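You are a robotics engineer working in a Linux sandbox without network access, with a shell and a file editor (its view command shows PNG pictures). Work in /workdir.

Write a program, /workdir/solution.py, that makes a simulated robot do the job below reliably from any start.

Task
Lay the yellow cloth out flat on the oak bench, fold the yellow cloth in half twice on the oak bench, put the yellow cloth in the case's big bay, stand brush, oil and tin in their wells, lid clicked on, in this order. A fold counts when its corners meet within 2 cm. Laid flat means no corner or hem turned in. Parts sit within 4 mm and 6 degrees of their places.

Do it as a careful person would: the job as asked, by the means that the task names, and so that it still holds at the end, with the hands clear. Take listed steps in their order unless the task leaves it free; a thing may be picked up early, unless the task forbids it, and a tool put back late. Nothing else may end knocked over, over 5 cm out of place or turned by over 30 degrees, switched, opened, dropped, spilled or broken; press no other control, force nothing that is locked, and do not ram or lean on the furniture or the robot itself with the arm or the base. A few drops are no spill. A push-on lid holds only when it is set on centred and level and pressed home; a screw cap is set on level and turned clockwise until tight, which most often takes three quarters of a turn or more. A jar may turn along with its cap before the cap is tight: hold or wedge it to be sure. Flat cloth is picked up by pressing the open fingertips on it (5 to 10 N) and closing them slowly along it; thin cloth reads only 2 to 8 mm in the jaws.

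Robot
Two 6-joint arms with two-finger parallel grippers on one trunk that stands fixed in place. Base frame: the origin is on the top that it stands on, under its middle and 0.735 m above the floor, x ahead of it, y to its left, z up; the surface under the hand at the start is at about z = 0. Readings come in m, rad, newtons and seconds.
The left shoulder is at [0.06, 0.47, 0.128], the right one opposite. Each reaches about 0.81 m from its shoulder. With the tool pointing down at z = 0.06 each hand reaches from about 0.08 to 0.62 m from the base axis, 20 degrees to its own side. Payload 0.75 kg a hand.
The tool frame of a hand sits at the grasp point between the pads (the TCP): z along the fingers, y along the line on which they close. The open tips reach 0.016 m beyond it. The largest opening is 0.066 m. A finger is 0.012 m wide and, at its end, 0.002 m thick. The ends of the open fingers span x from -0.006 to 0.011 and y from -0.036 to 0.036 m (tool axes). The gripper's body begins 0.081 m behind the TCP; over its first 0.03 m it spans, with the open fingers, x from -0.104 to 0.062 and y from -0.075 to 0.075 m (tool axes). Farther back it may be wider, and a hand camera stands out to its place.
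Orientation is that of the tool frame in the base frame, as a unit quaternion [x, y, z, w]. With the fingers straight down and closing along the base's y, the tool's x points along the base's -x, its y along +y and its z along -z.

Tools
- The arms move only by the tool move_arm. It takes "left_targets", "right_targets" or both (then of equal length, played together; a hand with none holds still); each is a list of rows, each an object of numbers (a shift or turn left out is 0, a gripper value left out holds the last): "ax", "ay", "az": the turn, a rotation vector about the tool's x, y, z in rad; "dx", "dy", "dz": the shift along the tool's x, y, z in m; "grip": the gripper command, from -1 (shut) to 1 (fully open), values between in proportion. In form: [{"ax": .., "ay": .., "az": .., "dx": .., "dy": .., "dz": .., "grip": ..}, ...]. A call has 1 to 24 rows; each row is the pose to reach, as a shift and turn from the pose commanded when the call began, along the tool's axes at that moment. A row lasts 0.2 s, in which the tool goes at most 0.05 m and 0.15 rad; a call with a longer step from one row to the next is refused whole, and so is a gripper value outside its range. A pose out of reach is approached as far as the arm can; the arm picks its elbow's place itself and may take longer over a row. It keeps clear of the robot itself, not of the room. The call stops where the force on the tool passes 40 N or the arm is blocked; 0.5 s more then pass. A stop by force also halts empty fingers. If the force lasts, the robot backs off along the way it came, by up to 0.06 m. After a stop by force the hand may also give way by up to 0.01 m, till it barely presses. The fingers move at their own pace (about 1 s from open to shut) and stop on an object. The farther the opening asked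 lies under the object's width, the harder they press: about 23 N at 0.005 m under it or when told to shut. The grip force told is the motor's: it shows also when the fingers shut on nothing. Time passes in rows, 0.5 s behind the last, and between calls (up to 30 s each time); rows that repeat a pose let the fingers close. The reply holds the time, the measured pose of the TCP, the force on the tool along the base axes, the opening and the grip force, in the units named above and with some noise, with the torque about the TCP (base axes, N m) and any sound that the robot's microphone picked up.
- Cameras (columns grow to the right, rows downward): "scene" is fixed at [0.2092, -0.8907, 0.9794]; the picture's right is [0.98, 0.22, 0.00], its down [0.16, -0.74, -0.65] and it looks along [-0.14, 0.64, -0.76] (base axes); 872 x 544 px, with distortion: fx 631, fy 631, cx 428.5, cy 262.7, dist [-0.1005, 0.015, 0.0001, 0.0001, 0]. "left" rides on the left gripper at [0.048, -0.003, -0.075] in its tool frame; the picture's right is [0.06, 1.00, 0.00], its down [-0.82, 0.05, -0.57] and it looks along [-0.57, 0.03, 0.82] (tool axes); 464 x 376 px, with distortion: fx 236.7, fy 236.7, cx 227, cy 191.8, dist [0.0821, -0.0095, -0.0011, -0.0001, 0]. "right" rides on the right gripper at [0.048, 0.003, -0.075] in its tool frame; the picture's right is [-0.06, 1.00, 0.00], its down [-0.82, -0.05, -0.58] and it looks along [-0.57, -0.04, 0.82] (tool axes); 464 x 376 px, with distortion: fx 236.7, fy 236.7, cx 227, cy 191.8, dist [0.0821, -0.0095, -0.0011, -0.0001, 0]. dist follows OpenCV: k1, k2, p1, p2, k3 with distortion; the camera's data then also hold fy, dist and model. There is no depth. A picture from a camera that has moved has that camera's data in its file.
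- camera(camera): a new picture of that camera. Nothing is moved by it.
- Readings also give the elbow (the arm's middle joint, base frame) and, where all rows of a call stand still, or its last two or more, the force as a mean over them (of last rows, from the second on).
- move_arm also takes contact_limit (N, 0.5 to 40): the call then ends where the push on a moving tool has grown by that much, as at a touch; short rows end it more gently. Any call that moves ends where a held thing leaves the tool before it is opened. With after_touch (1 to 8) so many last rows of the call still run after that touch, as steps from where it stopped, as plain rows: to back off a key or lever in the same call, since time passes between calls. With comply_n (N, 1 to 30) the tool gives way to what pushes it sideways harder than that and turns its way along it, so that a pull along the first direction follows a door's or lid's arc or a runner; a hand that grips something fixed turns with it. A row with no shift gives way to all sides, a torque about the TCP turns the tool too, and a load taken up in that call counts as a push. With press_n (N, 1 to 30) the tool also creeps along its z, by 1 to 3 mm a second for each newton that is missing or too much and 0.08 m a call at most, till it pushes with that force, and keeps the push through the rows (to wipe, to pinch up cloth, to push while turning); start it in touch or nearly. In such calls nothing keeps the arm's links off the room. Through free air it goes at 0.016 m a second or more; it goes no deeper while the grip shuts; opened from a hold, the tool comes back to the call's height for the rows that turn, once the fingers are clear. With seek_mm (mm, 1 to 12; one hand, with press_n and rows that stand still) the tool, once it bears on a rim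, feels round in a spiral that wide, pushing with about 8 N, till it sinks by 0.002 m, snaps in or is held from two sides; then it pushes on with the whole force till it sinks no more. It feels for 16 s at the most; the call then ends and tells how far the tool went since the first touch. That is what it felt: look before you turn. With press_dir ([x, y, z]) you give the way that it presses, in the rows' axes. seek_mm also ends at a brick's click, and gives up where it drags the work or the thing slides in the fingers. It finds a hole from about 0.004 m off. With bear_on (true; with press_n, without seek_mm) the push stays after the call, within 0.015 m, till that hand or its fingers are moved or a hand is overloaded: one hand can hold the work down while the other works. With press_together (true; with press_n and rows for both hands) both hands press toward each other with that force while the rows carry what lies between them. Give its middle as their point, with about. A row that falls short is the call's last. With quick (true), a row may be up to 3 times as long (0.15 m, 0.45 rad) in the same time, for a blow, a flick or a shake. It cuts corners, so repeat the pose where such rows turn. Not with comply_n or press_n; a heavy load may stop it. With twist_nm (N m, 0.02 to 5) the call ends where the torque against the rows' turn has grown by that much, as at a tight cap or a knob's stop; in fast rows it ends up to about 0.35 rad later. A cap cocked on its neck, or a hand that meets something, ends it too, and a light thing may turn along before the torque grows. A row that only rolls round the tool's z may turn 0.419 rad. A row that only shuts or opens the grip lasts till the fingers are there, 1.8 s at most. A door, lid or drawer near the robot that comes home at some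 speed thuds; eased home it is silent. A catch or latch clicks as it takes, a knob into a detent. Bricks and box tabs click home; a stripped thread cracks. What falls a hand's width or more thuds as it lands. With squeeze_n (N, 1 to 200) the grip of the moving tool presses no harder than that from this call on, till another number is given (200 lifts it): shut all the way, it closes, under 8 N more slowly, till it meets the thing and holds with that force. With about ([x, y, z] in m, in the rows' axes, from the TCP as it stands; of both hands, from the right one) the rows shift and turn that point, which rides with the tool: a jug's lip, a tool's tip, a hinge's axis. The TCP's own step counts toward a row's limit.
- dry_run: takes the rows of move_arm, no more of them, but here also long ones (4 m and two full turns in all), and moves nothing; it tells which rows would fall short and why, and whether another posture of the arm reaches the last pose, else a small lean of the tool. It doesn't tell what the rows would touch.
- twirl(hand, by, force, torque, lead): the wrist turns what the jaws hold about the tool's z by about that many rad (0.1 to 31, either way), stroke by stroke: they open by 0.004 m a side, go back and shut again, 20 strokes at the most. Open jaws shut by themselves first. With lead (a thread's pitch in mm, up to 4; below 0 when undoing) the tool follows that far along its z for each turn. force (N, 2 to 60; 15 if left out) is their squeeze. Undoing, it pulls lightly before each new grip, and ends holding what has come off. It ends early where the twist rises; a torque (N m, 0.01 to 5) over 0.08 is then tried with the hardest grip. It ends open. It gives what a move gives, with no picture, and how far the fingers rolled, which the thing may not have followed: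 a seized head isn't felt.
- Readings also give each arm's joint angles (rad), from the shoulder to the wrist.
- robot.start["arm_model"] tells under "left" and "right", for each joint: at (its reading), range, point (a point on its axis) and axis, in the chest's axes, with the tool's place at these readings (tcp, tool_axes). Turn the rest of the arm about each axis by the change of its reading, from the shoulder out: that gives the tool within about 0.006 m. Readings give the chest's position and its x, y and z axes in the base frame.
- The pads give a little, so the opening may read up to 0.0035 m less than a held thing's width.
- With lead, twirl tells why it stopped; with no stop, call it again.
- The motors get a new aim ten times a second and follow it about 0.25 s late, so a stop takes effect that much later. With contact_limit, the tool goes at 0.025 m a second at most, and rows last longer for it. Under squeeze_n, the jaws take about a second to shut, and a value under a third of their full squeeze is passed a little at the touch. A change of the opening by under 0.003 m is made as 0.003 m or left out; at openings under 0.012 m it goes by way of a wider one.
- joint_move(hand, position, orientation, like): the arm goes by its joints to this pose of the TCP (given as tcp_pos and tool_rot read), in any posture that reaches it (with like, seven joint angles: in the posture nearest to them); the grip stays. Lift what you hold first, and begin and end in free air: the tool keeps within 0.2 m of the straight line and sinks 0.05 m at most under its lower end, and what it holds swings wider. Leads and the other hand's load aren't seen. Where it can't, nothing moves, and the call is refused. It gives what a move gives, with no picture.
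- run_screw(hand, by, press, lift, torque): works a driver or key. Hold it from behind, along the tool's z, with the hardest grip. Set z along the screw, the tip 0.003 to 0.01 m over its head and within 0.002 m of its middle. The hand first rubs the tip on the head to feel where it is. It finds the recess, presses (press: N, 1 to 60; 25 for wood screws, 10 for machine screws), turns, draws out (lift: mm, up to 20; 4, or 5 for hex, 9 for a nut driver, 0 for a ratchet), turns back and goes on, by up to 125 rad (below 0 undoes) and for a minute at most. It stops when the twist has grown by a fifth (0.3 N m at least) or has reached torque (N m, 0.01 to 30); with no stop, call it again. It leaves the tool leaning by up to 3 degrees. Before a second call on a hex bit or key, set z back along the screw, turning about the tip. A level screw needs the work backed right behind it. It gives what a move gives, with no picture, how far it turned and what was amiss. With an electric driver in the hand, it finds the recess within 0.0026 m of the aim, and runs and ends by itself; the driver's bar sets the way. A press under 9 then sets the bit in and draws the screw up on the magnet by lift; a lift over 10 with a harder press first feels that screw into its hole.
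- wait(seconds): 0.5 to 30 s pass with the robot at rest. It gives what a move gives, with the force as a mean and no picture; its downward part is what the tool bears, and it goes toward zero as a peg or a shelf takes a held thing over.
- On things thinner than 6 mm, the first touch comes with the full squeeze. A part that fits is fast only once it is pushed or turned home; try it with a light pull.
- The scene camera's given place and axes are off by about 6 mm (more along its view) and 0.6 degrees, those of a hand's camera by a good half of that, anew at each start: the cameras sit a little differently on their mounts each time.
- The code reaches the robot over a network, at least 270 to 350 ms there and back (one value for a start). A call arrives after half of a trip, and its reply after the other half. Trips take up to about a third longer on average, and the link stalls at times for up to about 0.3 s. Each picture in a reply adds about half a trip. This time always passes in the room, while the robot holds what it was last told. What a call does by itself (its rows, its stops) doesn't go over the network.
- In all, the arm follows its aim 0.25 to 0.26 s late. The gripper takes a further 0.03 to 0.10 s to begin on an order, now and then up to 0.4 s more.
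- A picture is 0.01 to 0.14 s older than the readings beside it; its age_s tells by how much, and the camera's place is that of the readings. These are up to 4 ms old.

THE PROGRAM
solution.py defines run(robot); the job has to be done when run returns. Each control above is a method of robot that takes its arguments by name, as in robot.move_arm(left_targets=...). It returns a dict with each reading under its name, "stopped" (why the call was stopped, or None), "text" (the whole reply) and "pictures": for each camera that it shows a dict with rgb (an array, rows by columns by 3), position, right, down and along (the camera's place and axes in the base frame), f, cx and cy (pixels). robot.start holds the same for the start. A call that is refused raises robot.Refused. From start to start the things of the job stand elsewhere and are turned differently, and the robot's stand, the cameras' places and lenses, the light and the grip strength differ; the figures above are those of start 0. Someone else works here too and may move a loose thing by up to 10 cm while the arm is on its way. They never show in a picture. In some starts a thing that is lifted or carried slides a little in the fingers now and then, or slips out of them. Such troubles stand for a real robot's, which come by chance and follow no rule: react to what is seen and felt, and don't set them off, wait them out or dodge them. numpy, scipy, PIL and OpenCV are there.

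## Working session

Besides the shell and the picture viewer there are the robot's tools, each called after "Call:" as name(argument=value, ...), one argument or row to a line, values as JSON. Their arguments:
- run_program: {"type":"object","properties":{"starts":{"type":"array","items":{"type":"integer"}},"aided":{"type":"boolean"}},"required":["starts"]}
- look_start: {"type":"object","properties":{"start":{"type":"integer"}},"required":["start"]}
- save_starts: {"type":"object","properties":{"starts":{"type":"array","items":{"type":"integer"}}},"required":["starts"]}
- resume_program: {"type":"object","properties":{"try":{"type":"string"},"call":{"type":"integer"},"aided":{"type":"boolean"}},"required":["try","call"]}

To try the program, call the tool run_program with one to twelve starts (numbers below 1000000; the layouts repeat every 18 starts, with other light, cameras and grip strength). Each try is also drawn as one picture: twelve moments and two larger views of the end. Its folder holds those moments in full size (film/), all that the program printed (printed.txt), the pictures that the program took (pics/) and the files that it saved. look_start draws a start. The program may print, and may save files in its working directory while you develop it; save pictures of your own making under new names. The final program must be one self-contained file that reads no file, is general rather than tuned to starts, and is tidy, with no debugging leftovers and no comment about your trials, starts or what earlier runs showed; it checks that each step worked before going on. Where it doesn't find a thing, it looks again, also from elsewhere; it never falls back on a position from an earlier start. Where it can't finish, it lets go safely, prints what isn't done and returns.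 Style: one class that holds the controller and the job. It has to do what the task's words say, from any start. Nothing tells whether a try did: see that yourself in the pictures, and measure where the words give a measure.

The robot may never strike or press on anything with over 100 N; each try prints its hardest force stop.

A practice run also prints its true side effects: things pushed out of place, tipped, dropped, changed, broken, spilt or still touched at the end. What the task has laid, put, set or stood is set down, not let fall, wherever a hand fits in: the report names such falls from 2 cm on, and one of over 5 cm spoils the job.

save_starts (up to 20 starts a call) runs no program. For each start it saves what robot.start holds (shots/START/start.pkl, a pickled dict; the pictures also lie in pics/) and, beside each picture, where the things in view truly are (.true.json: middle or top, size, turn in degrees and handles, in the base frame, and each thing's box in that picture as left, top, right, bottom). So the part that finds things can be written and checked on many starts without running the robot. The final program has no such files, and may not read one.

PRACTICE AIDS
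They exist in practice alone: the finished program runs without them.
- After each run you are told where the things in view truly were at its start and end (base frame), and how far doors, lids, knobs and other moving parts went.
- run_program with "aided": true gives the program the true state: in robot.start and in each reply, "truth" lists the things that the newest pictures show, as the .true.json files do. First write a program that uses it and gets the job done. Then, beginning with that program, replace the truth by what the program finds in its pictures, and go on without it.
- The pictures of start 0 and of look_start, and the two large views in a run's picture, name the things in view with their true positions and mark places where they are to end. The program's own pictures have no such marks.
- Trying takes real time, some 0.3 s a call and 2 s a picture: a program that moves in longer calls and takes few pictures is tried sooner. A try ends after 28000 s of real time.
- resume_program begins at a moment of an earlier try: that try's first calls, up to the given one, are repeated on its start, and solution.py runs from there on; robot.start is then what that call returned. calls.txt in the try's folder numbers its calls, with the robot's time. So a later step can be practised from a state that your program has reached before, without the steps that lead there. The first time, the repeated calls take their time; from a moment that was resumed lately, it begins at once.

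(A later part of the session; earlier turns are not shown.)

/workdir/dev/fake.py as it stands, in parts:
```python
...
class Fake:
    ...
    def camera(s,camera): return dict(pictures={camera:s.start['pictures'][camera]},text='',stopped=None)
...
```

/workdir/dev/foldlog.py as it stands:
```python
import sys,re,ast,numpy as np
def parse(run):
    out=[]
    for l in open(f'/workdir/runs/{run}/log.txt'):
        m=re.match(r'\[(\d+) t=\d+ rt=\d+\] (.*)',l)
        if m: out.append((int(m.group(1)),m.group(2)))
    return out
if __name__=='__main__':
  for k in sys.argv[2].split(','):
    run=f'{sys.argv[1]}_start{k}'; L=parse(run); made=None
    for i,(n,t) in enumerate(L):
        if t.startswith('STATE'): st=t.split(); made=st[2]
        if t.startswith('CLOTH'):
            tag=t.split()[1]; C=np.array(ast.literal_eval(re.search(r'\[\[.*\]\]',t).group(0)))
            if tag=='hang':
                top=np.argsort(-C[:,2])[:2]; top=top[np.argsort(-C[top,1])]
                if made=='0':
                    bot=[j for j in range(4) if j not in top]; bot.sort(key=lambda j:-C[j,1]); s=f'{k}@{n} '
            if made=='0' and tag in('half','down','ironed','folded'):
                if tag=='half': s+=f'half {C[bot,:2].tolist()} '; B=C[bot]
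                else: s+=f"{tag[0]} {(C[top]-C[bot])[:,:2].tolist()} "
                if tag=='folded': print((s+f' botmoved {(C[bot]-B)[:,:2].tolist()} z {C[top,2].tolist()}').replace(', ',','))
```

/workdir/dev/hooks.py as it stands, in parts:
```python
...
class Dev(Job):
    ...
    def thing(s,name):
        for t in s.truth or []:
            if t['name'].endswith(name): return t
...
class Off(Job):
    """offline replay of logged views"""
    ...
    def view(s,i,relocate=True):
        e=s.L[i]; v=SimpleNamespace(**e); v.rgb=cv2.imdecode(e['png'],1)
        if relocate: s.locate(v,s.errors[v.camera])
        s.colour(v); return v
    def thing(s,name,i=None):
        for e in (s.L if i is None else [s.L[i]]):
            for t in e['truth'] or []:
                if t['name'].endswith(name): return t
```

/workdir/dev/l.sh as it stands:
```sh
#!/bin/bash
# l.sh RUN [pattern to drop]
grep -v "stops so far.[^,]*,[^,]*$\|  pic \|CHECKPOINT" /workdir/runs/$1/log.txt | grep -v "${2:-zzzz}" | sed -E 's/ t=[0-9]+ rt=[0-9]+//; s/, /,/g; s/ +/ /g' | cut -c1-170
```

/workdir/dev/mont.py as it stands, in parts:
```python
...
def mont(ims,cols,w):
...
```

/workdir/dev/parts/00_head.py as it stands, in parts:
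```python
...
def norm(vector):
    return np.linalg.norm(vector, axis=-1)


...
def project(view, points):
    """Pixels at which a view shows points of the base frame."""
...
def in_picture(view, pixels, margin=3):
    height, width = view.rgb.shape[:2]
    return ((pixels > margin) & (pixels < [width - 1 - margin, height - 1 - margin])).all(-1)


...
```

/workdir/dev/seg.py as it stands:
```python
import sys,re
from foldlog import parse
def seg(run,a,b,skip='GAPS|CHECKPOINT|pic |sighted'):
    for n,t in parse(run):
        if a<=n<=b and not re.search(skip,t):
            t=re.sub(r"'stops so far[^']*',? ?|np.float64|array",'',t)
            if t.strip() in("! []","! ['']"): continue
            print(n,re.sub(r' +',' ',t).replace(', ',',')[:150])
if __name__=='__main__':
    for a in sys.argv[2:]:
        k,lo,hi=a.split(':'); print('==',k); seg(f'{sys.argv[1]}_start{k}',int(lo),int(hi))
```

View /workdir/tmp/a.png

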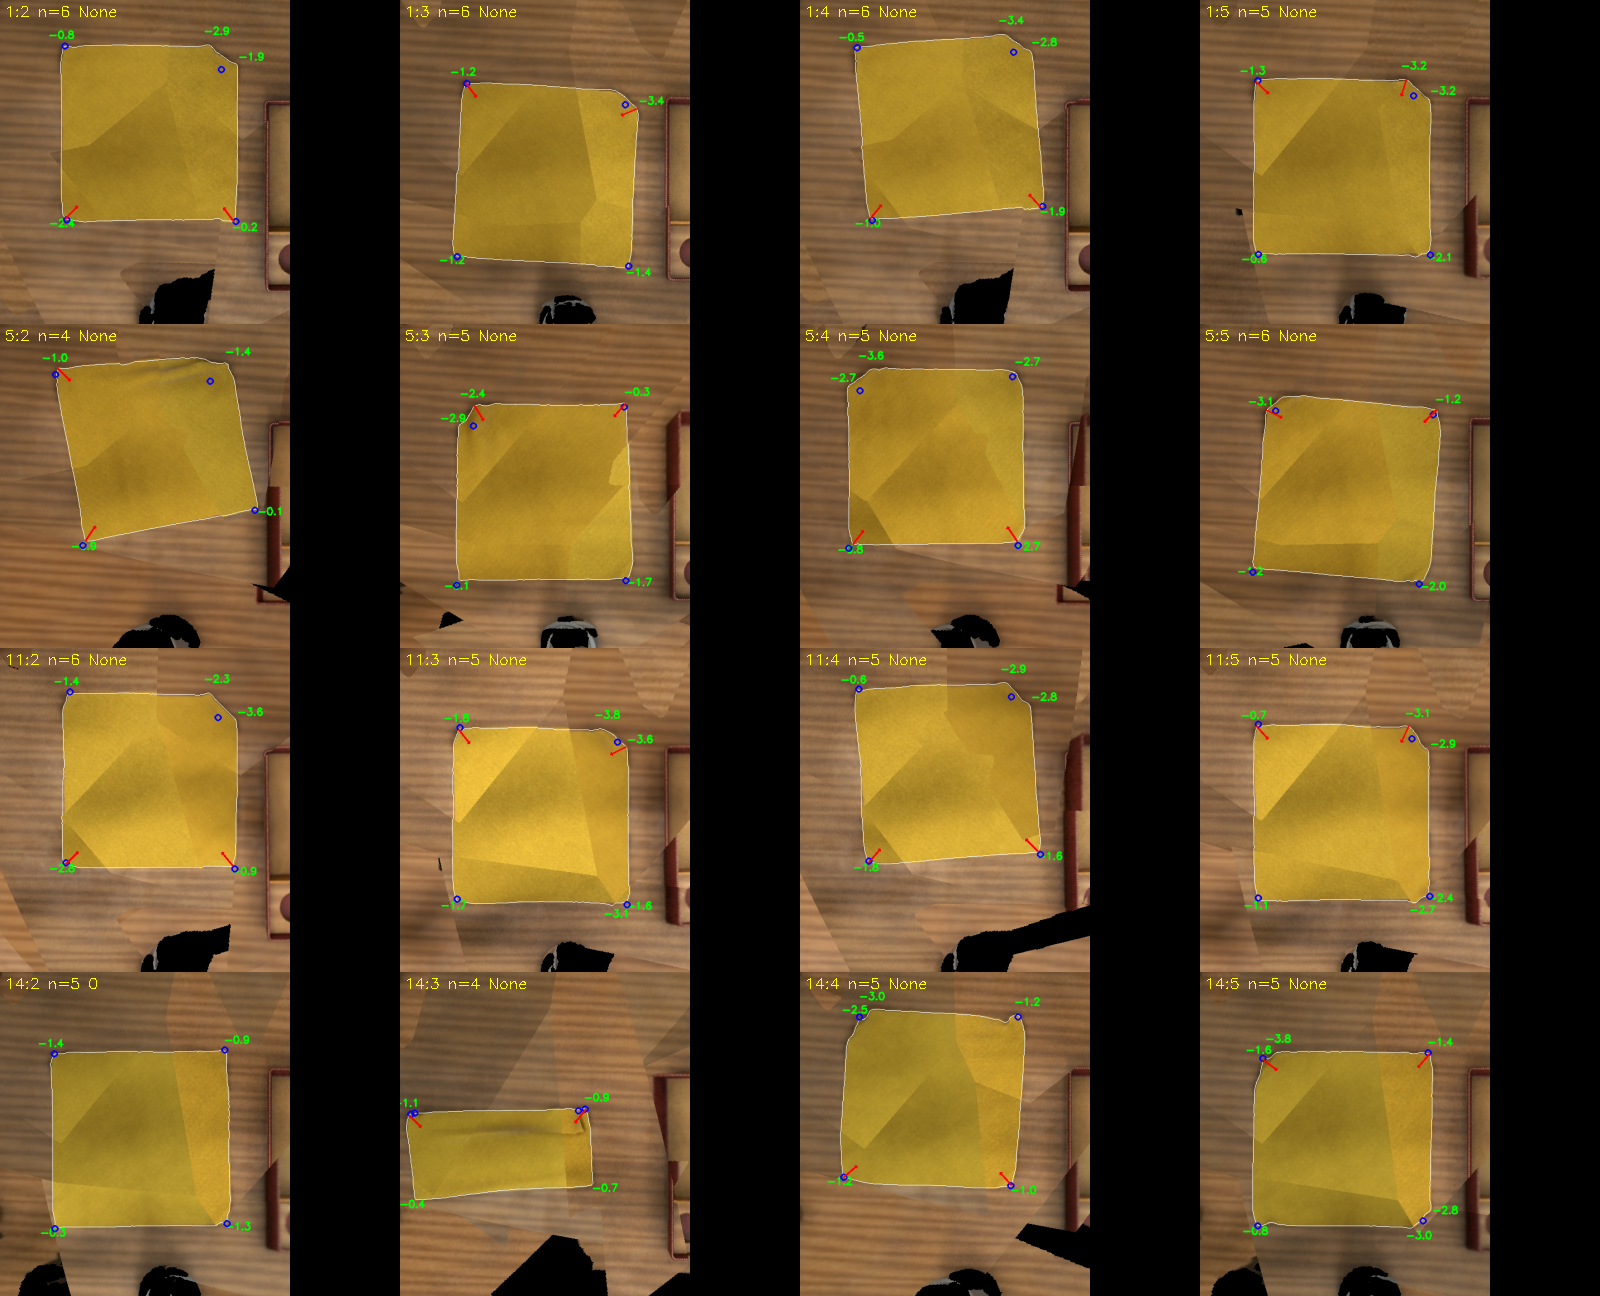

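```bash
cd /workdir/dev; for k in 1 11; do ./l.sh 052_start$k | grep "CLOTH \(span\|released\|survey\)\|^.[0-9]*. pinch" | sed -n 1,30p | sed 's/CLOTH //; s/ 0.00[0-9]* 0.00[0-9]* / /' | cut -c1-110; done
```

```text
[103] survey [[173,45,1],[193,-45,1],[315,-23,4],[277,191,1]] 0.33 0.043
[108] pinch left [0.2767 0.1919] yaw -3.02 tilt 0.0 True 0.0018
[114] pinch right [0.1332 0.0126] yaw 1.67 tilt 0.0 True 0.0018
[119] span 0.208 [[354,-27,311],[344,-115,48],[377,169,49],[348,152,333]] 0.13 0.346
[135] survey [[180,-45,1],[405,-116,1],[444,161,8],[138,156,1]] 0.91 0.023
[140] pinch left [0.4442 0.1614] yaw -0.73 tilt 0.0 True 0.0018
[146] pinch right [ 0.4394 -0.1092] yaw 1.05 tilt 0.0 True 0.0021
[150] span 0.252 [[231,-114,68],[220,-106,330],[229,172,357],[218,170,62]] 0.16 0.357
[153] released [[183,-123,1],[459,-103,1],[493,178,18],[186,180,1]] 0.97 0.018
[170] survey [[183,-123,1],[455,-97,1],[497,183,8],[186,180,1]] 0.98 0.011
[175] pinch left [0.187 0.182] yaw -2.35 tilt 0.0 True 0.0018
[181] pinch right [ 0.1792 -0.1182] yaw 2.22 tilt 0.0 True 0.0018
[185] span 0.277 [[348,-95,336],[346,-95,80],[380,195,54],[349,184,334]] 0.15 0.347
[188] released [[103,-109,1],[392,-104,1],[430,180,14],[128,190,1]] 0.99 0.014
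[206] survey [[103,-110,1],[392,-104,1],[430,180,14],[120,197,1]] 0.99 0.014
[211] pinch left [0.4314 0.1788] yaw -0.9 tilt 0.0 True 0.0018
[217] pinch right [ 0.3844 -0.1215] yaw 0.42 tilt 0.0 True 0.0018
[221] span 0.276 [[173,-126,85],[241,-81,334],[226,187,360],[199,176,61]] 0.19 0.36
[224] released [[210,-135,1],[489,-86,1],[490,191,19],[185,170,1]] 0.98 0.019
[241] survey [[210,-135,1],[486,-83,1],[494,197,10],[185,170,1]] 0.99 0.011
[246] pinch left [0.1851 0.1711] yaw -2.26 tilt 0.0 True 0.0018
[253] pinch right [ 0.2081 -0.1285] yaw 2.33 tilt 0.0 True 0.0018
[257] span 0.279 [[348,-96,338],[342,-86,88],[400,193,57],[350,186,339]] 0.15 0.351
[260] released [[128,-112,1],[408,-83,1],[435,196,14],[131,189,1]] 0.99 0.015
[275] survey [[123,-113,1],[408,-83,1],[435,196,14],[124,195,1]] 0.99 0.015
[280] pinch left [0.436 0.196] yaw -0.76 tilt 0.0 True 0.0018
[286] pinch right [ 0.4347 -0.0694] yaw 1.25 tilt 0.0 True 0.0018
[290] span 0.245 [[211,-131,63],[203,-107,340],[225,170,359],[165,163,62]] 0.15 0.359
[293] released [[187,-129,1],[469,-108,1],[492,179,16],[182,178,1]] 0.97 0.019
[310] survey [[187,-129,1],[466,-106,1],[494,184,9],[182,178,1]] 0.98 0.019
[105] survey [[227,37,1],[194,-55,1],[356,-72,1],[321,162,1]] 0.34 0.053
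[111] pinch left [0.3147 0.1638] yaw -3.29 tilt 0.0 True 0.0017
[117] pinch right [0.1664 0.0318] yaw 1.0 tilt 0.0 True 0.0017
[123] span 0.205 [[349,-41,280],[358,-100,174],[376,139,46],[354,149,331]] 0.16 0.352
[139] survey [[199,-26,1],[395,-111,1],[448,154,3],[141,154,1]] 0.88 0.024
[144] pinch left [0.4444 0.1537] yaw -0.79 tilt 0.0 True 0.0017
[150] pinch right [ 0.4324 -0.1062] yaw 1.11 tilt 0.0 True 0.0017
[154] span 0.237 [[221,-111,45],[224,-98,313],[234,168,357],[220,186,63]] 0.12 0.357
[171] survey [[184,-121,1],[455,-91,2],[501,174,15],[195,181,1]] 0.97 0.015
[176] pinch left [0.1926 0.1819] yaw -2.38 tilt 0.0 True 0.0017
[182] pinch right [ 0.1786 -0.1211] yaw 2.27 tilt 0.0 True 0.0017
[186] span 0.273 [[349,-99,336],[334,-96,78],[388,189,56],[354,183,338]] 0.15 0.349
[189] released [[121,-105,1],[411,-90,1],[437,192,17],[134,192,1]] 0.97 0.017
[204] survey [[120,-107,1],[411,-90,1],[437,192,17],[130,197,1]] 0.97 0.017
[209] pinch left [0.4324 0.1925] yaw -0.9 tilt 0.0 True 0.0017
[215] pinch right [ 0.4029 -0.1026] yaw 0.44 tilt 0.0 True 0.0017
[219] span 0.265 [[165,-131,89],[245,-77,335],[236,182,361],[215,167,60]] 0.18 0.361
[222] released [[210,-131,1],[498,-83,1],[504,192,15],[198,176,1]] 0.98 0.016
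[237] survey [[210,-131,1],[492,-79,2],[506,194,11],[198,176,1]] 0.98 0.011
[242] pinch left [0.1935 0.1756] yaw -2.27 tilt 0.0 True 0.0017
[248] pinch right [ 0.2001 -0.1259] yaw 2.34 tilt 0.0 True 0.0017
[252] span 0.266 [[358,-109,347],[346,-88,82],[404,186,54],[357,183,335]] 0.15 0.351
[255] released [[136,-110,1],[417,-80,1],[443,195,13],[139,189,1]] 0.99 0.013
[270] survey [[135,-112,3],[417,-80,1],[443,195,13],[132,195,1]] 0.99 0.013
[275] pinch left [0.4414 0.1948] yaw -0.83 tilt 0.0 True 0.0017
[281] pinch right [ 0.4368 -0.0732] yaw 1.13 tilt 0.0 True 0.0017
[285] span 0.252 [[223,-119,58],[228,-104,331],[233,176,359],[173,172,62]] 0.14 0.359
[288] released [[192,-122,1],[476,-104,1],[497,186,14],[186,183,1]] 0.98 0.016
[305] survey [[192,-122,1],[477,-102,1],[499,190,1],[186,183,1]] 0.98 0.011
[310] pinch left [0.1807 0.1821] yaw -2.24 tilt 0.0 True 0.0017
```

```bash
cd /workdir/dev; cat > ear.py <<'E'
from hooks import *
from mont import mont
# crops round the true corners in hand-camera pictures
ims=[]
for a in sys.argv[1].split(','):
    run,c,lo,hi=a.split(':'); o=Off(run); c=int(c)
    for i,e in enumerate(o.L):
        if int(lo)<=e['n']<=int(hi) and e['camera']!='scene' and (e['tag']=='sight_tip' or len(sys.argv)>4):
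            v=o.view(i); p=np.array(o.thing('cloth',i)['own_corners'][c]); u=project(v,p)
            if norm(p-v.pos)<(.2 if len(sys.argv)<5 else float(sys.argv[4])) and in_picture(v,u,20):
                im=cv2.resize(cv2.getRectSubPix(v.rgb[...,::-1].copy(),(150,150),tuple(map(float,u))),None,fx=2,fy=2,interpolation=cv2.INTER_CUBIC)
                im=cv2.convertScaleAbs(im,alpha=1.5); cv2.circle(im,(150,150),3,(255,0,0),1); ims.append((im,f"{run[9:]}@{e['n']} z{p[2]*1e3:.0f}"))
cv2.imwrite('/workdir/tmp/a.png',mont(ims,int(sys.argv[2]),int(sys.argv[3])))
E
python3 ear.py 052_start1:1:130:400,052_start11:1:130:400,052_start5:1:150:450,052_start5:2:150:450,052_start14:3:200:450 6 260
```

```text
(no output)
```

View /workdir/tmp/a.png

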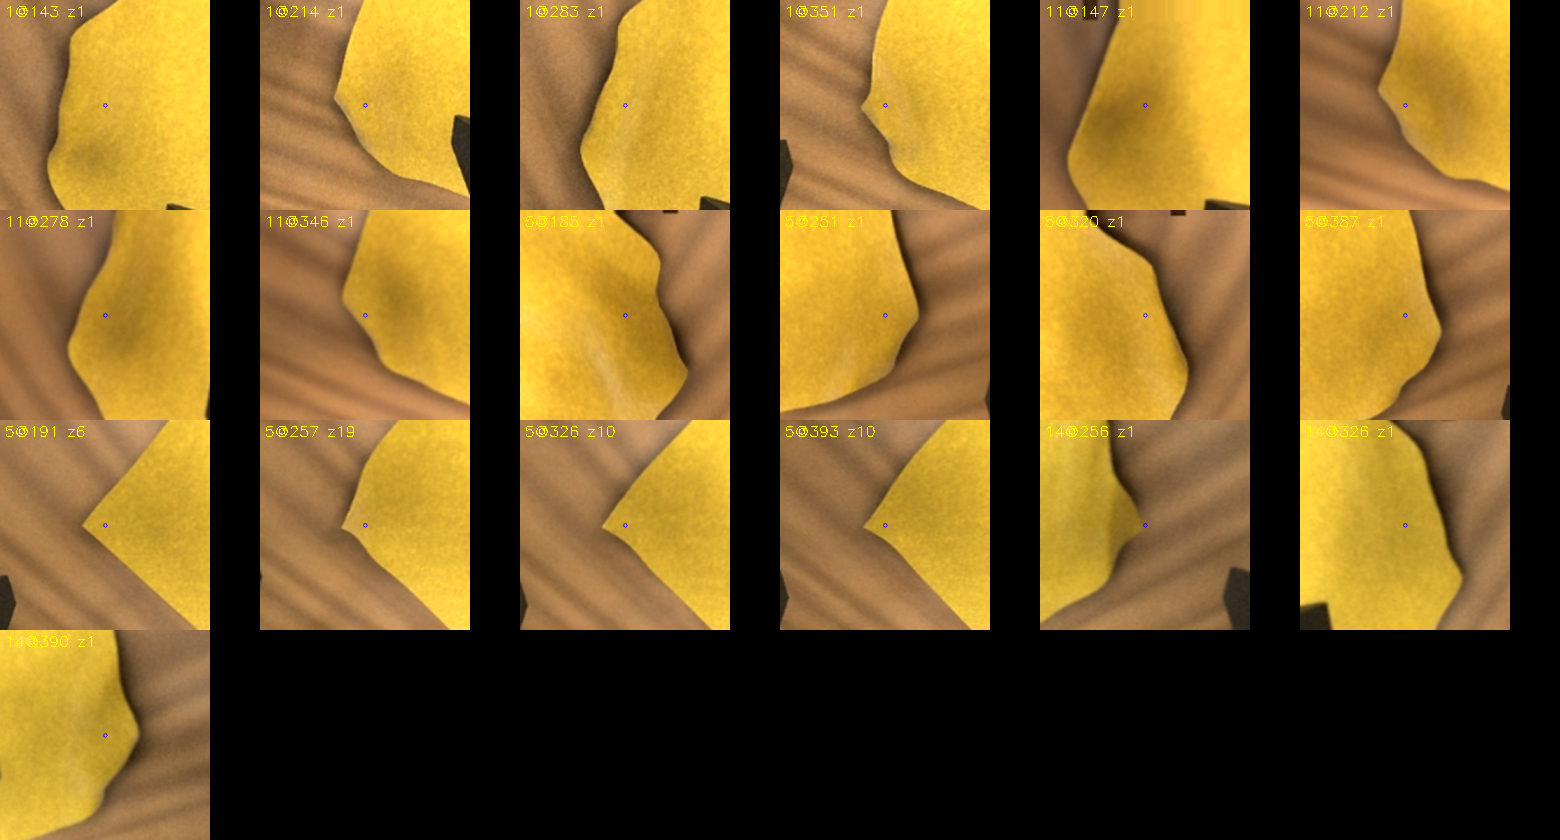

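```bash
cd /workdir/dev; python3 seg.py 052 2:245:275 6:222:240 2:385:424 | grep -v "closed\|ironed" | cut -c1-130 | head -70
```

```text
== 2
248 pinch right [ 0.4242 -0.0978] yaw 0.81 tilt 0.0 True 0.0018
249 CLOTH hang [[410,284,73],[452,237,349],[439,-23,329],[439,-11,51]] 0.16 0.365
254 CLOTH half [[330,270,5],[184,239,137],[176,-21,138],[329,-25,10]] 0.54 0.153
254 corner left 1 [0.3322 0.2662] True 1.0215331822205664
254 corner right 1 [0.3361 0.0473] False 1.5306495896888244
254 corner right -1 [ 0.3372 -0.0308] True 2.5471776259232635
254 corner left -1 [0.3346 0.1872] False 1.6080275535857362
260 CLOTH half [[328,274,5],[183,237,141],[178,-22,137],[330,-22,11]] 0.54 0.157
260 corner left 1 [0.3305 0.2699] True 1.0074039290077272
260 corner right 1 [0.3373 0.0462] False 1.6029109634422432
260 corner right -1 [ 0.3392 -0.0277] True 2.5318808109833504
260 corner left -1 [0.3323 0.1829] False 1.633410766598068
266 CLOTH half [[330,272,5],[182,238,140],[176,-23,136],[328,-24,11]] 0.55 0.156
266 corner left 1 [0.3333 0.2691] True 1.0031973099742333
266 corner right 1 [0.3373 0.0461] False 1.600737450530772
266 corner right -1 [ 0.338 -0.03 ] True 2.521942609478627
266 corner left -1 [0.3339 0.1845] False 1.6926096732997744
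== 6
225 pinch right [ 0.4135 -0.1309] yaw 0.73 tilt 0.0 True 0.0019
226 CLOTH hang [[398,268,50],[454,245,335],[446,-39,344],[444,-20,40]] 0.11 0.349
231 CLOTH half [[354,272,1],[182,245,142],[183,-29,166],[349,-34,1]] 0.56 0.166
231 corner left 1 [0.348 0.2745] True 1.6843214044495538
231 corner right 1 [0.3468 0.0345] False 1.54962881575286
231 corner right -1 [ 0.3378 -0.0292] True 2.664441197036986
231 corner left -1 [0.3494 0.1739] False 1.5356129327064105
237 CLOTH half [[360,270,1],[187,245,139],[182,-25,164],[352,-35,1]] 0.58 0.164
237 corner left 1 [0.3551 0.2727] True 1.7361173577817224
237 corner right 1 [0.3497 0.0374] False 1.609223206835571
237 corner right -1 [ 0.3468 -0.0232] True 3.0323437992547535
237 corner left -1 [0.3552 0.1758] False 1.4707907223868104
== 2
390 pinch right [ 0.2071 -0.0706] yaw -0.71 tilt 0.0 True 0.0022
391 CLOTH raised [[352,236,9],[337,250,1],[309,1,57],[310,-7,89]] 0.43 0.089
392 left behind left 1.0 0.0
393 left behind right 1.0 0.0
394 CLOTH hang [[429,58,63],[484,3,41],[450,17,328],[445,16,361]] 0.08 0.361
399 CLOTH half [[305,88,1],[347,8,12],[181,25,142],[188,19,175]] 0.31 0.175
399 corner left 1 [0.3058 0.0816] True 1.808283627579161
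399 corner right 1 [0.2559 0.1254] False 0.7528697358656047
399 corner right -1 [ 0.3612 -0.0932] True 0.9914928552142344
399 corner left -1 [ 0.3414 -0.0585] False 2.3602283157116775
405 CLOTH half [[311,83,1],[352,-1,13],[183,27,135],[190,21,168]] 0.33 0.168
405 corner left 1 [0.3134 0.0781] True 1.76481202789874
405 corner right 1 [ 0.3679 -0.0174] False 1.346168263366367
405 corner right -1 [ 0.3664 -0.1015] True 1.279052586948272
405 corner left -1 [ 0.3489 -0.0446] False 2.2169548774938717
411 CLOTH half [[312,83,1],[357,-9,13],[184,25,132],[192,19,165]] 0.33 0.165
411 corner left 1 [0.3146 0.0779] True 1.740333596640785
411 corner right 1 [ 0.3723 -0.0236] False 1.4954397237841013
411 corner right -1 [ 0.3611 -0.1081] True 0.7455282603629646
411 corner left -1 [ 0.3708 -0.029 ] False 1.968318140806354
424 CLOTH survey [[310,82,1],[355,-10,13],[173,15,40],[172,-7,44]] 0.42 0.044
424 STATE seen None made 1 area 0.0414 open 0.42 ([157,263,202,206],20,[5,3,22,1],[2.5,2.1,1.8,2.8])
```

```bash
cd /workdir/dev; cat > pics.py <<'E'
from hooks import *
from mont import mont
# pics.py run:lo:hi[:tag],... cols w
ims=[]
for a in sys.argv[1].split(','):
    run,lo,hi,*tag=a.split(':'); o=Off(run)
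    for i,e in enumerate(o.L):
        if int(lo)<=e['n']<=int(hi) and e['camera']!='scene' and (not tag or e['tag'].startswith(tag[0])):
            v=o.view(i); im=cv2.convertScaleAbs(v.rgb[...,::-1].copy(),alpha=1.2); cl=o.thing('cloth',i)
            for k,(u,w) in enumerate(project(v,cl['own_corners']) if cl else []):
                if abs(u)<2000 and abs(w)<2000: cv2.circle(im,(int(u),int(w)),3,(255,0,0),1); cv2.putText(im,str(k),(int(u)+4,int(w)-4),0,.4,(255,0,0),1)
            ims.append((im,f"{run[9:]}@{e['n']} {v.camera[0]} {v.tag}"))
cv2.imwrite('/workdir/tmp/a.png',mont(ims,int(sys.argv[2]),int(sys.argv[3])))
E
python3 pics.py 052_start2:250:262:lay,052_start6:228:238:lay,052_start2:395:408:lay,052_start4:475:485:lay,052_start12:290:300:lay,052_start13:275:285:lay 4 400
```

```text
(no output)
```

View /workdir/tmp/a.png

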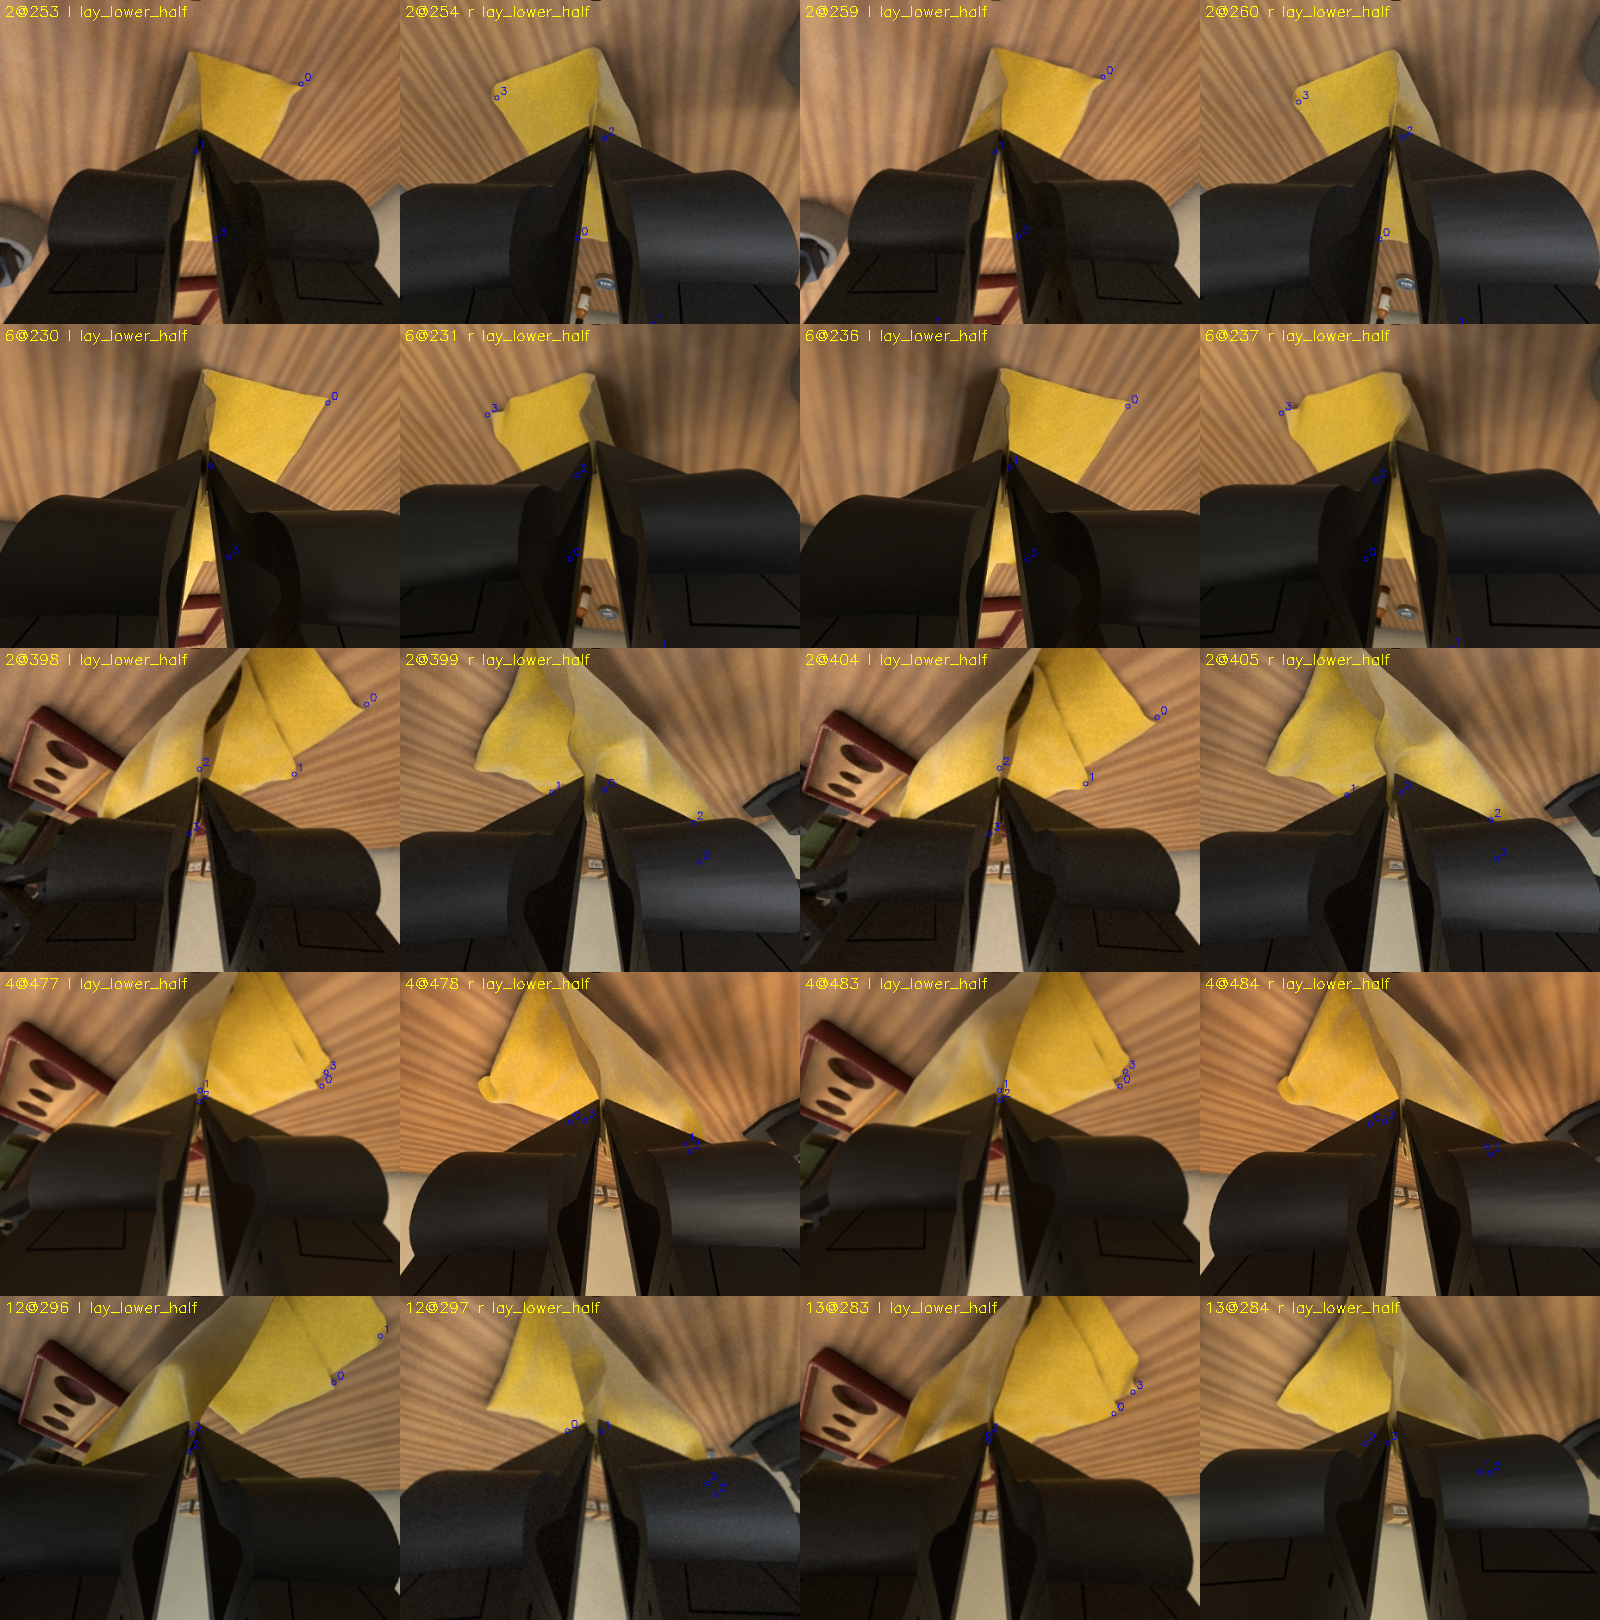

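```bash
cd /workdir/dev; cat > f2.py <<'E'
import sys,re,ast,glob,numpy as np
from foldlog import parse
for run in sorted(r.split('/')[-1] for p in sys.argv[1].split(',') for r in glob.glob(f'/workdir/runs/{p}*')):
    L=parse(run); on=False; last=None
    for n,t in L:
        if t.startswith('STATE'):
            if on: print(s)
            on=t.split()[2]=='1' and t.split()[4]=='1'
            if on:
                C=last; o=np.argsort(-C[:,1]); A=sorted(o[:2],key=lambda j:-C[j,2]); B=sorted(o[2:],key=lambda j:-C[j,2]); s=f'{run[:3]}_{run[9:]}@{n} A{A[0]}{A[1]} {(C[A[0]]-C[A[1]]).tolist()} B{(C[B[0]]-C[B[1]]).tolist()}'; seen=set()
        if t.startswith('CLOTH'):
            last=C=np.array(ast.literal_eval(re.search(r'\[\[.*\]\]',t).group(0))); tag=t.split()[1]
            if on and tag in('hang','half') and tag not in seen: seen.add(tag); s+=f'\n     {tag} A{(C[A[0]]-C[A[1]]).tolist()} B{(C[B[0]]-C[B[1]]).tolist()}'
            if on and tag in('folded',): s+=f'\n     end '+str([(C[j]-C[A[0]]*[1,1,0]).tolist() for j in (*A,*B)])
    if on: print(s)
E
python3 f2.py 040,046,052 | sed 's/, /,/g' | paste -sd' ' | sed 's/ 0\([45]\)/\n0\1/g; s/  */ /g'
```

```text
040_13@120 A23 [-11,4,7] B[4,14,5] hang A[-47,91,35] B[-13,56,98] half A[-123,246,-18] B[-47,49,102]
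040_13@329 A12 [8,2,4] B[-4,13,10] hang A[14,8,3] B[-6,10,17] half A[10,-2,-3] B[-2,7,20] end [[0,0,1],[-10,0,4],[-6,-1,21],[-1,-2,11]]
040_14@124 A30 [-3,3,9] B[-15,6,1] hang A[2,-5,9] B[-21,29,69] half A[-14,-35,10] B[-169,71,144]
040_15@136 A30 [-6,6,9] B[-3,10,13] hang A[-15,-3,11] B[0,6,14] half A[-7,3,0] B[1,2,14] end [[0,0,1],[8,-3,1],[-4,-3,19],[-6,-7,3]]
040_20@129 A23 [-13,12,7] B[6,18,3] hang A[-4,-26,-11] B[6,-127,-94] half A[9,-29,0] B[1,-115,-95] end [[0,0,1],[-8,25,1],[-106,-108,6],[-2,13,7]]
040_21@311 A30 [-5,7,0] B[-8,7,1] hang A[-19,-5,14] B[11,8,17] half A[-25,21,1] B[10,-5,20]
040_22@204 A10 [-6,15,8] B[-1,13,13] hang A[-23,18,10] B[-5,4,4] half A[-13,18,-3] B[-3,5,5] end [[0,0,1],[12,-18,4],[0,0,12],[-6,3,12]]
040_7@87 A30 [-5,7,12] B[2,7,0]
040_7@106 A30 [-4,7,12] B[6,1,0] hang A[27,26,27] B[-7,5,0] half A[-50,67,0] B[-5,6,4]
052_12@277 A01 [-6,5,4] B[5,-7,1] hang A[26,-39,-33] B[-4,4,7] half A[38,-41,-11] B[-1,3,10] end [[0,0,1],[-36,48,12],[-29,41,2],[-46,35,7]]
052_13@263 A30 [-1,6,3] B[5,5,7] hang A[-5,23,8] B[-5,7,-1] half A[-25,25,4] B[-5,6,2] end [[0,0,6],[20,-29,10],[-9,1,9],[-23,-33,2]]
052_13@512 A12 [-21,-7,10] B[0,0,11] hang A[-19,-11,26] B[-13,12,23] half A[-22,-13,0] B[-6,8,28] end [[0,0,1],[22,13,4],[-2,18,17],[-16,7,3]]
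052_2@377 A01 [15,-13,8] B[-26,-3,16] hang A[-55,55,22] B[-5,-1,33] half A[-42,80,-11] B[7,-6,33]
052_3@185 A12 [-21,-1,3] B[1,-4,3] hang A[-26,6,13] B[5,0,-9] half A[-20,9,-7] B[3,-3,-7] end [[0,0,1],[20,-10,6],[12,-22,11],[13,-17,13]]
052_4@457 A30 [-3,-11,1] B[-9,9,7] hang A[-5,14,17] B[-2,2,7] half A[-23,11,5] B[0,1,8]
052_6@518 A01 [7,15,1] B[-6,3,17] hang A[-2,3,-24] B[-11,10,20] half A[37,7,2] B[-5,8,24] end [[0,0,2],[-35,-5,3],[-7,-7,17],[-17,-19,3]]
```

```bash
cd /workdir; ls dev dev/parts; wc -l dev/parts/*; cat solution.py
```

```text
dev:
__pycache__
build.py
cam.py
casefit.py
close.py
crops.py
ear.py
ed.py
exp.py
exp2.py
exp3.py
exp4.py
exp5.py
f2.py
fake.py
foldlog.py
hooks.py
job.py
kin.py
kinks.py
l.sh
lg.sh
lib.py
maps.py
mont.py
moved.py
parts
parts_040
parts_051
parts_old1
pics.py
prof.py
seg.py
show.py
summ.py
t1.py
t10.py
t11.py
t12.py
t13.py
t14.py
t15.py
t2.py
t3.py
t4.py
t5.py
t6.py
t7.py
t8.py
t9.py
tcol.py
tcover.py
tdet.py
tdet2.py
tgeo.py
tgeo2.py
tin.py
tin2.py
trelay.py
zoom.py

dev/parts:
00_head.py
10_motion.py
20_calib.py
30_cloth_see.py
40_cloth_do.py
45_fold.py
50_things_see.py
60_things_do.py
90_work.py
   287 dev/parts/00_head.py
   334 dev/parts/10_motion.py
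   281 dev/parts/20_calib.py
   108 dev/parts/30_cloth_see.py
   306 dev/parts/40_cloth_do.py
   179 dev/parts/45_fold.py
   146 dev/parts/50_things_see.py
   274 dev/parts/60_things_do.py
    33 dev/parts/90_work.py
  1948 total
import sys; sys.path.insert(0,'/workdir/dev')
from exp5 import *
class Exp(P):
    def work(s):
        Job.work(s); s.look('scene'); s.things(); s.gaps('end')
def run(robot): launch(Exp,robot)
```

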